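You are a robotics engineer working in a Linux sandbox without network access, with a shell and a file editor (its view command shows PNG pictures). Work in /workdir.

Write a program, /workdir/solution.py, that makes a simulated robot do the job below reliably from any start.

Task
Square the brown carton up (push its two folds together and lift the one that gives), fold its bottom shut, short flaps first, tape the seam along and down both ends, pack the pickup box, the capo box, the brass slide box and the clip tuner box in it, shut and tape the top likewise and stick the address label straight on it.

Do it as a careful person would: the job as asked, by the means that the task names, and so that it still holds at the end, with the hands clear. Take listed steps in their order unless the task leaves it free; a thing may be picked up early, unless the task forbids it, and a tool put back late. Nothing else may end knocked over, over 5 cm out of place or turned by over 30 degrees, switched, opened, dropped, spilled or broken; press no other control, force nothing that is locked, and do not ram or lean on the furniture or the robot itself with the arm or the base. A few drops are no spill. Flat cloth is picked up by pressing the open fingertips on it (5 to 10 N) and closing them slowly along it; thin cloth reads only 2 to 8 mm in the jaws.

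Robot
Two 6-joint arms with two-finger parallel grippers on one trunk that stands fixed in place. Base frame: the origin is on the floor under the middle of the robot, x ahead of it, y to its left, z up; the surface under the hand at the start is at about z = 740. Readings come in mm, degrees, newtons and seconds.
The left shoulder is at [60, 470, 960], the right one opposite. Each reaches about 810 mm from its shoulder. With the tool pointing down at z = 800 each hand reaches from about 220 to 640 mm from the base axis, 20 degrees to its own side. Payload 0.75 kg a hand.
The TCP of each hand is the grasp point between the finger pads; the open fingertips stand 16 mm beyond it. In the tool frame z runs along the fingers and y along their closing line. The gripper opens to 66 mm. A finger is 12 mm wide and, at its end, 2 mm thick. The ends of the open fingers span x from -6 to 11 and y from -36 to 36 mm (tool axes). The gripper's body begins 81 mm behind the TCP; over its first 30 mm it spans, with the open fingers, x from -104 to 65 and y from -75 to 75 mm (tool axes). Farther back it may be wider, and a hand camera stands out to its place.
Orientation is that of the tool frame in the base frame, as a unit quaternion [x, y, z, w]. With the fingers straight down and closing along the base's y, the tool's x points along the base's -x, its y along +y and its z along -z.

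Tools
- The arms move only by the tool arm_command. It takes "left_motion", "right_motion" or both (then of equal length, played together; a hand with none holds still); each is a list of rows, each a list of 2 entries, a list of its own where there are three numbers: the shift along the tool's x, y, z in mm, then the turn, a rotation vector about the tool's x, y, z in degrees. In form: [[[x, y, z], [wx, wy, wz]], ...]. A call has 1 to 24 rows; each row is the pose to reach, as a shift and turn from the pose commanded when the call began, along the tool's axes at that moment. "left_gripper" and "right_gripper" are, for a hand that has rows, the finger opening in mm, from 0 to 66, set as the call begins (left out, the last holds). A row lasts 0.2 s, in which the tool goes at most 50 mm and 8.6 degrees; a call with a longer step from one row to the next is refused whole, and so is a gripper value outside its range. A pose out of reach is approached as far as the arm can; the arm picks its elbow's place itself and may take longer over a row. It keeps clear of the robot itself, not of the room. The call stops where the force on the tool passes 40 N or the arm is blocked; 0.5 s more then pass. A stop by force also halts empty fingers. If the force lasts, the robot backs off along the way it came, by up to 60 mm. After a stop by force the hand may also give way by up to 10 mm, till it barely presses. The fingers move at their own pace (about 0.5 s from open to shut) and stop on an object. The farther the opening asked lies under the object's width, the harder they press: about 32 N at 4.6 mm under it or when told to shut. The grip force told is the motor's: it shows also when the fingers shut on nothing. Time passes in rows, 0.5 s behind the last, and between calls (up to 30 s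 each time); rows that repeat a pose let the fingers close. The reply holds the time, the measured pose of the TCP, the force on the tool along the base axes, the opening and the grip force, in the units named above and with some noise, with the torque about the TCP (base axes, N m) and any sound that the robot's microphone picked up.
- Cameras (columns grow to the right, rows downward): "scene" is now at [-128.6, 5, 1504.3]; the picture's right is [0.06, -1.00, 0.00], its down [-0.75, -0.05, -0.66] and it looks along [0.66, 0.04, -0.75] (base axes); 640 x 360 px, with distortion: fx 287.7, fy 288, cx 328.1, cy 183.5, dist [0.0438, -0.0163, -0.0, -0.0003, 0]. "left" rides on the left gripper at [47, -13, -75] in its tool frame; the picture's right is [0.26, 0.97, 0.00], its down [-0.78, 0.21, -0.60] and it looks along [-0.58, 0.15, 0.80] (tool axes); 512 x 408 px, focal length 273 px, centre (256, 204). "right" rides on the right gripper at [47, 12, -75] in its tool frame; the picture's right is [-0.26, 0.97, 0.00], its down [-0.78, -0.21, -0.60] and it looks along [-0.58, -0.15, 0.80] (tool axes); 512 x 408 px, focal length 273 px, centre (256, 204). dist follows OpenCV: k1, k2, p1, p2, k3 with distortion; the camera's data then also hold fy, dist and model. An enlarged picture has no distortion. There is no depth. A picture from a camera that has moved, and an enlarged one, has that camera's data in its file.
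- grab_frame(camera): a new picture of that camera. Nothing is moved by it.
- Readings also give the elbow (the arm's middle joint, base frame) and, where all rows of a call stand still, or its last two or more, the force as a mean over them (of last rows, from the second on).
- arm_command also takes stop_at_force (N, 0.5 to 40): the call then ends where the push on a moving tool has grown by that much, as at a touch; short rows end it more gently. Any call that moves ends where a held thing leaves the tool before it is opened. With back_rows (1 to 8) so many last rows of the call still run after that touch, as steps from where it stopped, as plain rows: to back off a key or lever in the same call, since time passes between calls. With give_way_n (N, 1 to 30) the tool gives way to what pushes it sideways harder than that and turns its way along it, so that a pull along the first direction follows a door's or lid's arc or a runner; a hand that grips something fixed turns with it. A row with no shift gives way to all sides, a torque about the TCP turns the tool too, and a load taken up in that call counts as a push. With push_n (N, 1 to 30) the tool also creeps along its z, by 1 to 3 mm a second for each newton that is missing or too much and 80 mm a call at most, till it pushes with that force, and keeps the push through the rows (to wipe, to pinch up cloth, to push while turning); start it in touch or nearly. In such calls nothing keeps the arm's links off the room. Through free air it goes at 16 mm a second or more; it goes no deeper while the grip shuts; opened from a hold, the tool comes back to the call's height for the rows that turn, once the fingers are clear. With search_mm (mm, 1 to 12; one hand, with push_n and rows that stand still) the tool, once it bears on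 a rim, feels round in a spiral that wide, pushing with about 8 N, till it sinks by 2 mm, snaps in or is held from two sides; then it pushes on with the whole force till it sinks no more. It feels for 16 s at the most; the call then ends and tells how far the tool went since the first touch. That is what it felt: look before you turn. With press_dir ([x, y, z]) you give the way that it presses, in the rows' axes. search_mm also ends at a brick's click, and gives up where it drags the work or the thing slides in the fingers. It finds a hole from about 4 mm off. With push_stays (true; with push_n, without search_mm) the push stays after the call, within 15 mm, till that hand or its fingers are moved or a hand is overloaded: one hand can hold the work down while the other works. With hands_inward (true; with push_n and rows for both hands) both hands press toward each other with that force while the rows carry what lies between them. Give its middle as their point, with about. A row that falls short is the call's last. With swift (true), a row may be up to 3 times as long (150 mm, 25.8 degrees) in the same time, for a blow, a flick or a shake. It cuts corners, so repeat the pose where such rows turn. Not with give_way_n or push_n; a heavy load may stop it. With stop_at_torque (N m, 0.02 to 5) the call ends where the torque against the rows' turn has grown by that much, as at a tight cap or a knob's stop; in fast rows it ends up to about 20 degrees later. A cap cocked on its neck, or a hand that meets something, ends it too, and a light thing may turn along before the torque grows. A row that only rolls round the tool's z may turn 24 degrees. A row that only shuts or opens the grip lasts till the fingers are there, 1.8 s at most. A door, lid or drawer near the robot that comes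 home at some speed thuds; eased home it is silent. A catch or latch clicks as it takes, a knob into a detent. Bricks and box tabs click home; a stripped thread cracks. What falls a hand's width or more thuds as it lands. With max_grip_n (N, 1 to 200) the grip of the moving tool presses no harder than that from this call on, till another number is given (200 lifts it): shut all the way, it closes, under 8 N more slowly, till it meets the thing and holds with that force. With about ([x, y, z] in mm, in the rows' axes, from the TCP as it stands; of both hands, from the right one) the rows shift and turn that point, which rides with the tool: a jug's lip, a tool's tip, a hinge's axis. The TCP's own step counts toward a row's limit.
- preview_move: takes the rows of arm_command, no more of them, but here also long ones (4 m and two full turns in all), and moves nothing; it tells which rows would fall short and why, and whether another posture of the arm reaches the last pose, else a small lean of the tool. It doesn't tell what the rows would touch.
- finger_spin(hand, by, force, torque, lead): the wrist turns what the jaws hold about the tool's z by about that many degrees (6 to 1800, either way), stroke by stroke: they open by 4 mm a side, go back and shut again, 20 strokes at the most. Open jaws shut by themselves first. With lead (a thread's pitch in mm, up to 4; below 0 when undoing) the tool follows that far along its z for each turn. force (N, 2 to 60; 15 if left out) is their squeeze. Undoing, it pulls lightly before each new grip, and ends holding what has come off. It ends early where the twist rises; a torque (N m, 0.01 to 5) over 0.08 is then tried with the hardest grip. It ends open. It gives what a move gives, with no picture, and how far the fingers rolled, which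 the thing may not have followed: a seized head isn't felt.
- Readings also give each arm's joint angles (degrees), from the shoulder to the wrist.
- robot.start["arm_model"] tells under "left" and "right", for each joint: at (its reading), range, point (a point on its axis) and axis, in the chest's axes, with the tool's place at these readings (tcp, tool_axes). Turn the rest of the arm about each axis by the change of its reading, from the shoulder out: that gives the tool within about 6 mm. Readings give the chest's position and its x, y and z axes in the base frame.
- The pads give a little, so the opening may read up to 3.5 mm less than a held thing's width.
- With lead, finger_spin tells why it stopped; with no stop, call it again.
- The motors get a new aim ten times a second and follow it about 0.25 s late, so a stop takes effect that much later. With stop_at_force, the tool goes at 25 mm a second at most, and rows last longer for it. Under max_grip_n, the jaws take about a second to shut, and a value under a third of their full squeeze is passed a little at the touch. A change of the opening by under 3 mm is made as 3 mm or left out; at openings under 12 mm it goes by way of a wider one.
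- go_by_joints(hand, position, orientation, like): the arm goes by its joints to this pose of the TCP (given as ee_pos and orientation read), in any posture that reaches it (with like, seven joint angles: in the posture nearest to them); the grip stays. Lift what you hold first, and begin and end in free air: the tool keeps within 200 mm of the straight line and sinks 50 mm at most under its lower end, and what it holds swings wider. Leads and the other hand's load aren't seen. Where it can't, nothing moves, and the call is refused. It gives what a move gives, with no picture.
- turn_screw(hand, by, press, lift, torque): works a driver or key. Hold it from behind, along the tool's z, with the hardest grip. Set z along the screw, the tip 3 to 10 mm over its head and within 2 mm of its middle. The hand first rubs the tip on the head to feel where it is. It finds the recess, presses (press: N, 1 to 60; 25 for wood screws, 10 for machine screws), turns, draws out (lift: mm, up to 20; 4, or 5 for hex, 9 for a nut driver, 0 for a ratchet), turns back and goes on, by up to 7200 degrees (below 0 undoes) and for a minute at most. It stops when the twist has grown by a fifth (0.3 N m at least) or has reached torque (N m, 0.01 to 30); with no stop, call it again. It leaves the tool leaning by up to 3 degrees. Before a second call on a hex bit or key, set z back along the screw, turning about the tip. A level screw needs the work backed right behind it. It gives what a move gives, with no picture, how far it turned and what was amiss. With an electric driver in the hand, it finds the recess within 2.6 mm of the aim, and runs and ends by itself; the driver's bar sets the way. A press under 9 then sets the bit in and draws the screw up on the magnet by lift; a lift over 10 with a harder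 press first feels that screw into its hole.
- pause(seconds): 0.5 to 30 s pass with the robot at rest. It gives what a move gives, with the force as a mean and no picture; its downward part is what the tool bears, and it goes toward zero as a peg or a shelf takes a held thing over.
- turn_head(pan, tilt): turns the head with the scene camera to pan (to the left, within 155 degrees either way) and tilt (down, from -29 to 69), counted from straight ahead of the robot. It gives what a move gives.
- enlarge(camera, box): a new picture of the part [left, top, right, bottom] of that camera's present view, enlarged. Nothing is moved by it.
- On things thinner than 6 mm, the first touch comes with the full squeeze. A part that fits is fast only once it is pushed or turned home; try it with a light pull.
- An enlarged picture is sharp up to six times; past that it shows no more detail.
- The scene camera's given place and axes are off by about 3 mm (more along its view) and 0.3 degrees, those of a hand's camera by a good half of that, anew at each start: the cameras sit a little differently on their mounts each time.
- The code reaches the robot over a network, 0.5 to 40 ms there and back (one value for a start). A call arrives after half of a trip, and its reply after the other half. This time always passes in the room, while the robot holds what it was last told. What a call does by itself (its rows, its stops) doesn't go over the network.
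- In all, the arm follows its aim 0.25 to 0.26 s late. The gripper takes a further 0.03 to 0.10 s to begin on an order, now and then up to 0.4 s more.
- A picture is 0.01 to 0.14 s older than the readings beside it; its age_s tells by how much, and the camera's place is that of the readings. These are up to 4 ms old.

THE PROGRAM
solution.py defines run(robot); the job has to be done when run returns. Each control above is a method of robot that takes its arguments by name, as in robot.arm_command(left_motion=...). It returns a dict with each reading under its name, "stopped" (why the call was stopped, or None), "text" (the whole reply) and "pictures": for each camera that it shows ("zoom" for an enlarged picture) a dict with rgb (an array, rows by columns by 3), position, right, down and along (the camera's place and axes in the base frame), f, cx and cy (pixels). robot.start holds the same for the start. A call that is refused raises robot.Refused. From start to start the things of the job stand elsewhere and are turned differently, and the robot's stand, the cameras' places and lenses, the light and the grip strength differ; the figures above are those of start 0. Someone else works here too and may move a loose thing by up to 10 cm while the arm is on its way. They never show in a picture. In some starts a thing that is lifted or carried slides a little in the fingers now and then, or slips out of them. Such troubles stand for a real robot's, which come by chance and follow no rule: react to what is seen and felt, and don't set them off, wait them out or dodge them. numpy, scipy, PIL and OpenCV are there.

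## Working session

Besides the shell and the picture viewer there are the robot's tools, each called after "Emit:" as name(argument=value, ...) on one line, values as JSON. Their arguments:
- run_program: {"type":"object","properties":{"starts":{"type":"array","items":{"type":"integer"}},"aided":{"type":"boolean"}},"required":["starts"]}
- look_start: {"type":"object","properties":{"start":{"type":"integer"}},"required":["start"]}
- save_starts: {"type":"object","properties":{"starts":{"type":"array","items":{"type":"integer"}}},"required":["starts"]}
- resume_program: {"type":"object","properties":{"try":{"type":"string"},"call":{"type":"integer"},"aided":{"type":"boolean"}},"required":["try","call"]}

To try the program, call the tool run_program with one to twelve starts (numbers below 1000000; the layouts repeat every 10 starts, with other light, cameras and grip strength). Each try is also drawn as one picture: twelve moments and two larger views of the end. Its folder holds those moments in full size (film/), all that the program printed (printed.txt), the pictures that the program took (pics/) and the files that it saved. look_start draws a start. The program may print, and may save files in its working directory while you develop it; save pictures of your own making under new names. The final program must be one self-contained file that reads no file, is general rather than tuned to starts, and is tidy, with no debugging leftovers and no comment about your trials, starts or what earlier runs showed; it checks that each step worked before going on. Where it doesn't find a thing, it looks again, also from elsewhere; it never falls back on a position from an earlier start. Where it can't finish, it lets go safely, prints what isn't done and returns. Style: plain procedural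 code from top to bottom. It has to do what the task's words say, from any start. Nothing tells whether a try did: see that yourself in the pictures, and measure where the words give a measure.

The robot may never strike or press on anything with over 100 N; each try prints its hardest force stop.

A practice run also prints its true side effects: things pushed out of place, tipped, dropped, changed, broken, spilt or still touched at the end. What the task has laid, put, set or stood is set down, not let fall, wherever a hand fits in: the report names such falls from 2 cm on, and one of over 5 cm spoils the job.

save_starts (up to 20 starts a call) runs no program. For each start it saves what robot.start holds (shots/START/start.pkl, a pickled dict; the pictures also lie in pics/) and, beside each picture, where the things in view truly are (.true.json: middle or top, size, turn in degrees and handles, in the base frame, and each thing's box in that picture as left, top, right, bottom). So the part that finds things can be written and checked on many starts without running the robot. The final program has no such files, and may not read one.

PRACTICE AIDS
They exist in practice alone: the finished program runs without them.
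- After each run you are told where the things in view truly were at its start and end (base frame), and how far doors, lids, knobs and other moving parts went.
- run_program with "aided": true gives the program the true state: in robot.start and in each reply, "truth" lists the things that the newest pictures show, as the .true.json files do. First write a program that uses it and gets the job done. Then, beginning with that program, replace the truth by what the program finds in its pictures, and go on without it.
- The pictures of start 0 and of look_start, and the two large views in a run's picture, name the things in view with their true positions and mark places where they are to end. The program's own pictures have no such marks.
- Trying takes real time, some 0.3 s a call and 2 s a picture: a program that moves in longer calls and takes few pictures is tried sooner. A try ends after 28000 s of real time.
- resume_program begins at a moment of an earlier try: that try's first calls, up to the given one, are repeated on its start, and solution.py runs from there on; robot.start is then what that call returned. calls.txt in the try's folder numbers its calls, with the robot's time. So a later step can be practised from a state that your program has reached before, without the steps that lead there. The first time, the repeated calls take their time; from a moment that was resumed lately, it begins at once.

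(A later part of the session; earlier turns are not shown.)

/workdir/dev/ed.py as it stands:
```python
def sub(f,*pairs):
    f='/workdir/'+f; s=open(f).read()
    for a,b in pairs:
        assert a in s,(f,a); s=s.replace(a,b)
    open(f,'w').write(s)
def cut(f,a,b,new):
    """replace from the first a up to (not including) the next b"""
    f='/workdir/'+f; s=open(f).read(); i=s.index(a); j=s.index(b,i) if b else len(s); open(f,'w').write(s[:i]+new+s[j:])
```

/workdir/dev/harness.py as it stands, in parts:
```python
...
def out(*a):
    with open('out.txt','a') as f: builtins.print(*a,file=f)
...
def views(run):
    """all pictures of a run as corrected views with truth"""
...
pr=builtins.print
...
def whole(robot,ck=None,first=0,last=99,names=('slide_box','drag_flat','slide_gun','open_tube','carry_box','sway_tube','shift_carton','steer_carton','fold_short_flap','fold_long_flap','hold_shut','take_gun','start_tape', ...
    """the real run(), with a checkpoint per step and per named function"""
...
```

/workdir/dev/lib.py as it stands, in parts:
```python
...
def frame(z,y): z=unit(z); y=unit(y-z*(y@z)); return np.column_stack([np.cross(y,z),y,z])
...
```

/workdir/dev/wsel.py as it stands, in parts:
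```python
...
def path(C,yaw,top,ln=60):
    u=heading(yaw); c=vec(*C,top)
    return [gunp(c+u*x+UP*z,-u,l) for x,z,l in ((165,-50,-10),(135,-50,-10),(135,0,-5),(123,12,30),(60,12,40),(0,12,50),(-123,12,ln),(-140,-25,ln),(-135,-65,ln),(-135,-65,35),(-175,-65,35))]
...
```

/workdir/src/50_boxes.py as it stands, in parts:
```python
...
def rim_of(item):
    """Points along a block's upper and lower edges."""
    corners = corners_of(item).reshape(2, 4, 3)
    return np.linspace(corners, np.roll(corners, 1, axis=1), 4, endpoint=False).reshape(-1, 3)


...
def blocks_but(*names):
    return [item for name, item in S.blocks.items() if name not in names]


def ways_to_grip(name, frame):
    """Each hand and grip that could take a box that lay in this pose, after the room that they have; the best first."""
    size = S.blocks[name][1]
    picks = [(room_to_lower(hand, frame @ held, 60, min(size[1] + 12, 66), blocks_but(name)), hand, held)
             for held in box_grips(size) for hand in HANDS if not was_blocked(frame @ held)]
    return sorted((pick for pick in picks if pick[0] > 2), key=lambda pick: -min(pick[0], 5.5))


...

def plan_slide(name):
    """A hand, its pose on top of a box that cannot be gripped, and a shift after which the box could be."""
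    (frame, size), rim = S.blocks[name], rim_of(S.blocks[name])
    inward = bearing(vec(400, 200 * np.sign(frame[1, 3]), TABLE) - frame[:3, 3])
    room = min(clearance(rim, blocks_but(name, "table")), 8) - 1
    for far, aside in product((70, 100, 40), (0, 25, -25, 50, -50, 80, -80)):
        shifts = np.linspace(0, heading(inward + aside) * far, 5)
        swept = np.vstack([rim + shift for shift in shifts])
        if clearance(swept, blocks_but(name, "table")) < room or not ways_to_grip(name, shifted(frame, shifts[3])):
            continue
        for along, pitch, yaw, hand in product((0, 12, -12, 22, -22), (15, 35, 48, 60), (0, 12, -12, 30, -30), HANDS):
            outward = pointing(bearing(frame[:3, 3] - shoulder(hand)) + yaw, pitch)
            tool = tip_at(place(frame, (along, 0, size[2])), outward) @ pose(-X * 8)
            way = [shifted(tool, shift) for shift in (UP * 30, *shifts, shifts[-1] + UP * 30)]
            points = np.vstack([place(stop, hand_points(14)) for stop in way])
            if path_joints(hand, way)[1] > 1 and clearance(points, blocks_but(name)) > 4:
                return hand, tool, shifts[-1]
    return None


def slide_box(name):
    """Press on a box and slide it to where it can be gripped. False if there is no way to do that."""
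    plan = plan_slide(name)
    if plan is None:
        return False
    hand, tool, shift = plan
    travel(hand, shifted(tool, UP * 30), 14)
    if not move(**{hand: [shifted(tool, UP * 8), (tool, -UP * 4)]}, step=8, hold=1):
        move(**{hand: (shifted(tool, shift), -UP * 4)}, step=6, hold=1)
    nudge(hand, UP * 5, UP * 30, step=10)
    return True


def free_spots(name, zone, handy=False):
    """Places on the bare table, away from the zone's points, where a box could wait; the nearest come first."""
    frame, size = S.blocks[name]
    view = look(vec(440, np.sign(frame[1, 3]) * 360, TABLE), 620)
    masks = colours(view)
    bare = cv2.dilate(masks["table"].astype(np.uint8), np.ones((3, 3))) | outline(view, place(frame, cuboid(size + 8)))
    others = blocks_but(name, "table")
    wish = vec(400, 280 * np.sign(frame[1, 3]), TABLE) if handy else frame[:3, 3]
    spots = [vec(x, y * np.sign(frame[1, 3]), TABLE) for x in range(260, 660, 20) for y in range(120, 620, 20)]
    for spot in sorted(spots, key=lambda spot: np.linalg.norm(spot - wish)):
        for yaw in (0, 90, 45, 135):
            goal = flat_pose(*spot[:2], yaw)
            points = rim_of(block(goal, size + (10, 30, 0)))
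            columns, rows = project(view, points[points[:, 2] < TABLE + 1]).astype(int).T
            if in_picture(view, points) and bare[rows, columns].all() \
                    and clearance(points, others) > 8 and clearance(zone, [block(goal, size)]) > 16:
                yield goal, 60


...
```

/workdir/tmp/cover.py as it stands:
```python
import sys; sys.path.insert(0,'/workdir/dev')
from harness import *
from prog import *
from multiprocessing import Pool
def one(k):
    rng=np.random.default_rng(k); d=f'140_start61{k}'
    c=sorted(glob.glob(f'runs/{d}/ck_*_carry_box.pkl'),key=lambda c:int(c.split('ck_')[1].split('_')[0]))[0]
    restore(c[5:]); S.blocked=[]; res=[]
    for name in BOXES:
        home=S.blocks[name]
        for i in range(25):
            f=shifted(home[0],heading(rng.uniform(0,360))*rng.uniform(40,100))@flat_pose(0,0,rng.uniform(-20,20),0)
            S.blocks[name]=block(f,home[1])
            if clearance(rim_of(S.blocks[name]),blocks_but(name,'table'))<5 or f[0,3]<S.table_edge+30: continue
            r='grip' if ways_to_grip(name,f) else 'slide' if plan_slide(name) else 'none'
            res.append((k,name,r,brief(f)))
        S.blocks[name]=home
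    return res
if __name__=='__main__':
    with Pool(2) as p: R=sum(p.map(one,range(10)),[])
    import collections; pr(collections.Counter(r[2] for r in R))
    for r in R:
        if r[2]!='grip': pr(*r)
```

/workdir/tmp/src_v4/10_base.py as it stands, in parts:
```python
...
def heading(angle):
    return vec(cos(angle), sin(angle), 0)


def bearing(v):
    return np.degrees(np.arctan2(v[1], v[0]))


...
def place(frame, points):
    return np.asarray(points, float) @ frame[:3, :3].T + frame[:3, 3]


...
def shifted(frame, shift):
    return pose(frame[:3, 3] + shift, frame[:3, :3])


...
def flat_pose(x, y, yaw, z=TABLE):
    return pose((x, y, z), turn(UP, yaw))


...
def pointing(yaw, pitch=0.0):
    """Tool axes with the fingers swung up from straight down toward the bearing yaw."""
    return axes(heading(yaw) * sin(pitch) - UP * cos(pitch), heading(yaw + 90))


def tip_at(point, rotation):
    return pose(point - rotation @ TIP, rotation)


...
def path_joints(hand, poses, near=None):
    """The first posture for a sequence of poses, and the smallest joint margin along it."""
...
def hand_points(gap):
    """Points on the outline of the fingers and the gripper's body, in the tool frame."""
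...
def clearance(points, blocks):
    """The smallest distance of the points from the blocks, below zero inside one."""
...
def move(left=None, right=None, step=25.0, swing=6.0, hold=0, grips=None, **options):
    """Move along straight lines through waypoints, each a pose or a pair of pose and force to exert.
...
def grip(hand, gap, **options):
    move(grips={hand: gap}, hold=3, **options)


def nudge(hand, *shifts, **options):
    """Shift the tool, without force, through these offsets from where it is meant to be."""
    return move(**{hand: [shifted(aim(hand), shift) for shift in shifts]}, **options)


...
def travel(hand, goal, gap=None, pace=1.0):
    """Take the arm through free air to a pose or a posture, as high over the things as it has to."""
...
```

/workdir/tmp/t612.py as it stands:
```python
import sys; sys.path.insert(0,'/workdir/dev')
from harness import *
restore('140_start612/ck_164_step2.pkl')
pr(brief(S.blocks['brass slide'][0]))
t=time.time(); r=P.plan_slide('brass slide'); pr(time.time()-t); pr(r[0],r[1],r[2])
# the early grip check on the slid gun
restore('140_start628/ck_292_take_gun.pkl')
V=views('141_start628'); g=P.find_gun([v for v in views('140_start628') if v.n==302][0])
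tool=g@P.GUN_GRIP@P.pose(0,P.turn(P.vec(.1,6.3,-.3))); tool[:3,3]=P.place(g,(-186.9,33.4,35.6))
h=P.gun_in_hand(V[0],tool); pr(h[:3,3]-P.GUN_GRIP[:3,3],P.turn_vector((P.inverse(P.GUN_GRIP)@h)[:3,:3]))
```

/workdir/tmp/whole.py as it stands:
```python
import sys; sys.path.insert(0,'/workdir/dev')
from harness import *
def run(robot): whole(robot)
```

View /workdir/tmp/a.png

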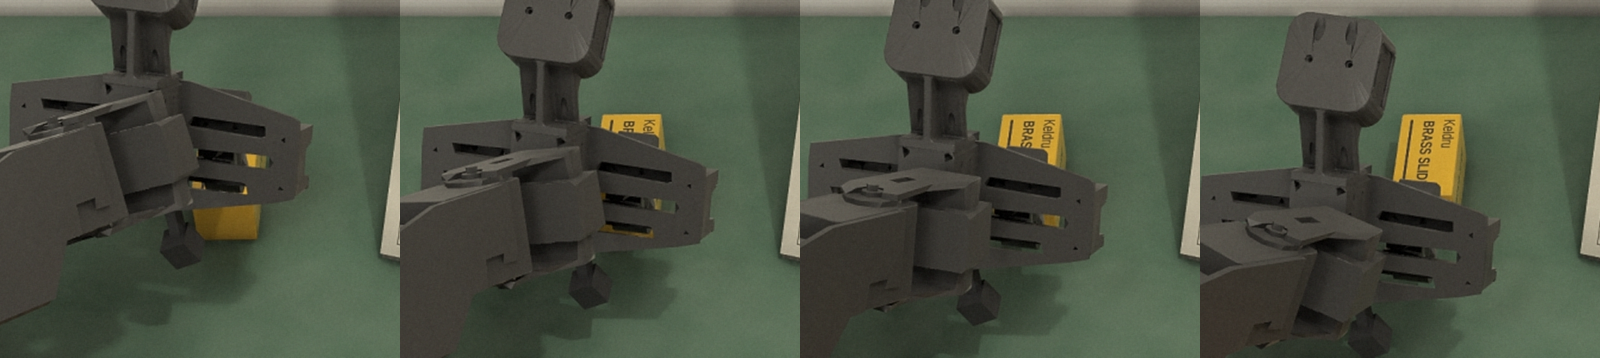

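```bash
cd /workdir && cat > tmp/e.py <<'E'
import sys; sys.path.insert(0,'/workdir/dev')
from ed import *
cut('src/50_boxes.py','def plan_slide(','def free_spots(','''def plan_slide(name):
    """For a box that cannot be lifted where it lies: a hand, a makeshift pinch, and a shift after which it could be."""
    (frame, size), rim = S.blocks[name], rim_of(S.blocks[name])
    pinches = [frame @ flat_pose(0, 0, end, 0) @ tip_at(vec(inset - size[0] / 2, 0, size[2] - 10), pointing(yaw, pitch))
               for inset in (36, 22, 13) for yaw in (0, 12, -12, 24, -24) for pitch in (0, 30, 46, 58) for end in (0, 180)]
    inward = bearing(vec(400, 200 * np.sign(frame[1, 3]), TABLE) - frame[:3, 3])
    room = min(clearance(rim, blocks_but(name, "table")), 8) - 1
    for far, aside in product((70, 100, 40), (0, 25, -25, 50, -50, 80, -80)):
        shifts = np.linspace(0, heading(inward + aside) * far, 5)
        swept = np.vstack([rim + shift for shift in shifts])
        if clearance(swept, blocks_but(name, "table")) < room or not ways_to_grip(name, shifted(frame, shifts[3])):
            continue
        for tool, hand in product(pinches, HANDS):
            way = [shifted(tool, shift) for shift in (UP * 40, *shifts, shifts[-1] + UP * 40)]
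            points = np.vstack([place(stop, hand_points(min(size[1] + 20, 66))) for stop in way])
            if path_joints(hand, way)[1] > 0.5 and clearance(points, blocks_but(name)) > 2:
                return hand, tool, shifts[-1]
    return None


def slide_box(name):
    """Slide a box to where it can be lifted. False if there is no way to do that."""
    plan, gap = plan_slide(name), min(S.blocks[name][1][1] + 20, 66)
    if plan is None:
        return False
    hand, tool, shift = plan
    travel(hand, shifted(tool, UP * 40), gap)
    if not move(**{hand: tool}, step=8, hold=1):
        grip(hand, 0)
        nudge(hand, shift, step=8, hold=1)
        grip(hand, gap)
    nudge(hand, UP * 40, step=10)
    return True


''')
E
python3 tmp/e.py; cat src/*.py | awk 'length>120'; python3 tmp/t612.py; python3 tmp/cover.py;  cat > solution.py <<'E'
import sys; sys.path.insert(0,'/workdir/dev')
from harness import *
def run(robot): whole(robot,'140_start612/ck_164_step2.pkl',2,2)
E
```

```text
               for inset in (36, 22, 13) for yaw in (0, 12, -12, 24, -24) for pitch in (0, 30, 46, 58) for end in (0, 180)]
(754,166,740|0.3)
0.05898427963256836
left [[ -0.5   0.2   0.8 726.3]
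 [  0.1   1.   -0.2 168.2]
 [ -0.8   0.   -0.5 772.5]
 [  0.    0.    0.    1. ]] [-69.7   6.8   0. ]
[ 0.1 -1.1 21.6] [ 0.3 10.7  0.6]
Counter({'grip': 348, 'slide': 3, 'none': 1})
1 capo slide (462,-291,740|-8.8)
2 brass slide slide (649,90,740|17.4)
4 brass slide none (400,381,740|169.4)
7 capo slide (458,-246,740|19.1)
```

Emit:
resume_program(try="140_start612", call=164, aided=true)

```text
start 612: the program ran to its end; ended at 393 s after 78 calls; force stops 0; side effects: none; picture: runs/145_start612/film.png
truly, at the start (base frame, mm): brown carton middle [420.0, 72.0, 742.0], turned -101.0 degrees; pickup box middle [352.0, 341.0, 758.0], turned -57.0 degrees; brown carton inside top [377.0, 80.0, 828.0], turned -101.0 degrees; capo box middle [453.0, -356.0, 753.0], turned -169.0 degrees; brass slide box middle [680.0, 151.0, 757.0], turned -177.0 degrees; clip tuner box middle [350.0, -269.0, 755.0], turned -77.0 degrees; address label middle [565.0, 333.0, 815.0], turned -66.0 degrees; brown carton back wall middle [389.0, -95.0, 752.0], turned to 178.0 degrees (shut 90.0, open 0.0); brown carton back bottom flap middle [297.0, -78.0, 752.0], turned to 0.0 degrees (shut 90.0, open 0.0); label feeder middle [589.0, 344.0, 777.0], turned -66.0 degrees; brown carton back top flap middle [482.0, -113.0, 752.0], turned to 0.0 degrees (shut 90.0, open 0.0); brown carton front bottom flap middle [328.0, 89.0, 742.0], turned to 0.0 degrees (shut 90.0, open 0.0); brown carton left bottom flap middle [338.0, 123.0, 749.0], turned to 0.0 degrees (shut 90.0, open 0.0); brown carton left wall middle [427.0, 106.0, 749.0], turned to 2.0 degrees (shut 90.0, open 0.0); brown carton front top flap middle [513.0, 54.0, 742.0], turned to 0.0 degrees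 (shut 90.0, open 0.0); brown carton left top flap middle [515.0, 90.0, 749.0], turned to 0.0 degrees (shut 90.0, open 0.0)
truly, at the end (base frame, mm): brown carton middle [408.0, -56.0, 742.0], turned -79.0 degrees; pickup box middle [341.0, 360.0, 758.0], turned -135.0 degrees; capo box middle [453.0, -356.0, 753.0], turned -169.0 degrees; brass slide box middle [603.0, 216.0, 757.0], turned 180.0 degrees; clip tuner box middle [343.0, -300.0, 755.0], turned 179.0 degrees; address label middle [565.0, 333.0, 815.0], turned -66.0 degrees; brown carton right bottom flap middle [343.0, -196.0, 828.0], turned to -0.0 degrees (shut 90.0, open 0.0); red tape gun middle [532.0, -490.0, 769.0], turned -3.0 degrees; brown carton right wall middle [432.0, -179.0, 829.0], turned to 87.4 degrees (shut 90.0, open 0.0)
truly, parts that move: brown carton back wall turns from 90 (shut) to 0 (open) degrees: 178 at the start, 45 to 178 on the way, 92.6 at the end; brown carton back bottom flap turns from 90 (shut) to 0 (open) degrees: 0 at the start, 0 to 0 on the way, 0 at the end; brown carton back top flap turns from 90 (shut) to 0 (open) degrees: 0 at the start, 0 to 0 on the way, 0 at the end; brown carton front bottom flap turns from 90 (shut) to 0 (open) degrees: 0 at the start, 0 to 1 on the way, 1 at the end; brown carton left bottom flap turns from 90 (shut) to 0 (open) degrees: 0 at the start, 0 to 0 on the way, 0 at the end; brown carton left wall turns from 90 (shut) to 0 (open) degrees: 2 at the start, 2 to 135 on the way, 87.4 at the end; brown carton front top flap turns from 90 (shut) to 0 (open) degrees: 0 at the start, 0 to 0.2 on the way, 0.2 at the end; brown carton left top flap turns from 90 (shut) to 0 (open) degrees: 0 at the start, 0 to 0 on the way,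 0 at the end
```

```bash
cd /workdir && cat runs/145_*/out.txt | cut -c1-400; python3 - <<'E'
import sys; sys.path.insert(0,'/workdir/dev')
from harness import *
last=None
for v in views('145_start612'):
    t=(v.truth or {}).get('brass slide box')
    if t and t['centre']!=last: pr(v.n,v.kind,t['centre'],t['yaw'],t['tilt']); last=t['centre']
E
```

```text
164 s2 172:slide_box(brass )=True 185:(brass ) 208:open_tube(14)=[(385,87,740|-80.1) 96.58] 226:sway_tube(146) 235:sway_tube(145) rw=87 @[408 -56] -79.0
Done: the carton is packed, taped and labelled.
167 zoom [756.0, 166.0, 757.0] -179.0 0
183 zoom [687.0, 176.0, 757.0] -177.0 0
207 zoom [603.0, 216.0, 757.0] 180.0 0
```

```bash
cd /workdir && cat > tmp/e.py <<'E'
import sys; sys.path.insert(0,'/workdir/dev')
from ed import *
sub('src/50_boxes.py',("for inset in (36, 22, 13) for yaw in (0, 12, -12, 24, -24) for pitch in (0, 30, 46, 58) for end in (0, 180)]","for inset, yaw, pitch, end in product((36, 22, 13), (0, 12, -12, 24, -24), (0, 30, 46, 58), (0, 180))]"))
E
python3 tmp/e.py; cat src/*.py | awk 'length>120'; cp tmp/whole.py solution.py; cat > dev/t.sh <<'E'
#!/bin/bash
# only the unusual parts of a batch's logs
cd /workdir; N=${1:-$(ls runs | sort -V | tail -1 | cut -d_ -f1)}
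for d in runs/${N}_*; do echo "== ${d#*start}: $(grep -o ' g\[[-0-9,]*\]' $d/out.txt | tr -d '\n' | sed 's/ g//g;s/,,*/,/g;s/\[,/[/g') $(grep -o 'label_error=[^]]*]' $d/out.txt | tail -1 | cut -d= -f2) $(grep -c Done $d/out.txt)"; grep "STOP\|heard\|EXC\|Trouble\|Not done\|CRASH\|LOW\|slide_box\|steer\|None.*open_tube\|out of reach" $d/out.txt | sed -e 's/[0-9]*:short(0) [0-9]*:short(2) [0-9]*:long(3) [0-9]*:long(1) [0-9]*:hold_shut/FOLD/' | cut -c1-260; done
E
chmod +x dev/t.sh
```

```text
(no output)
```

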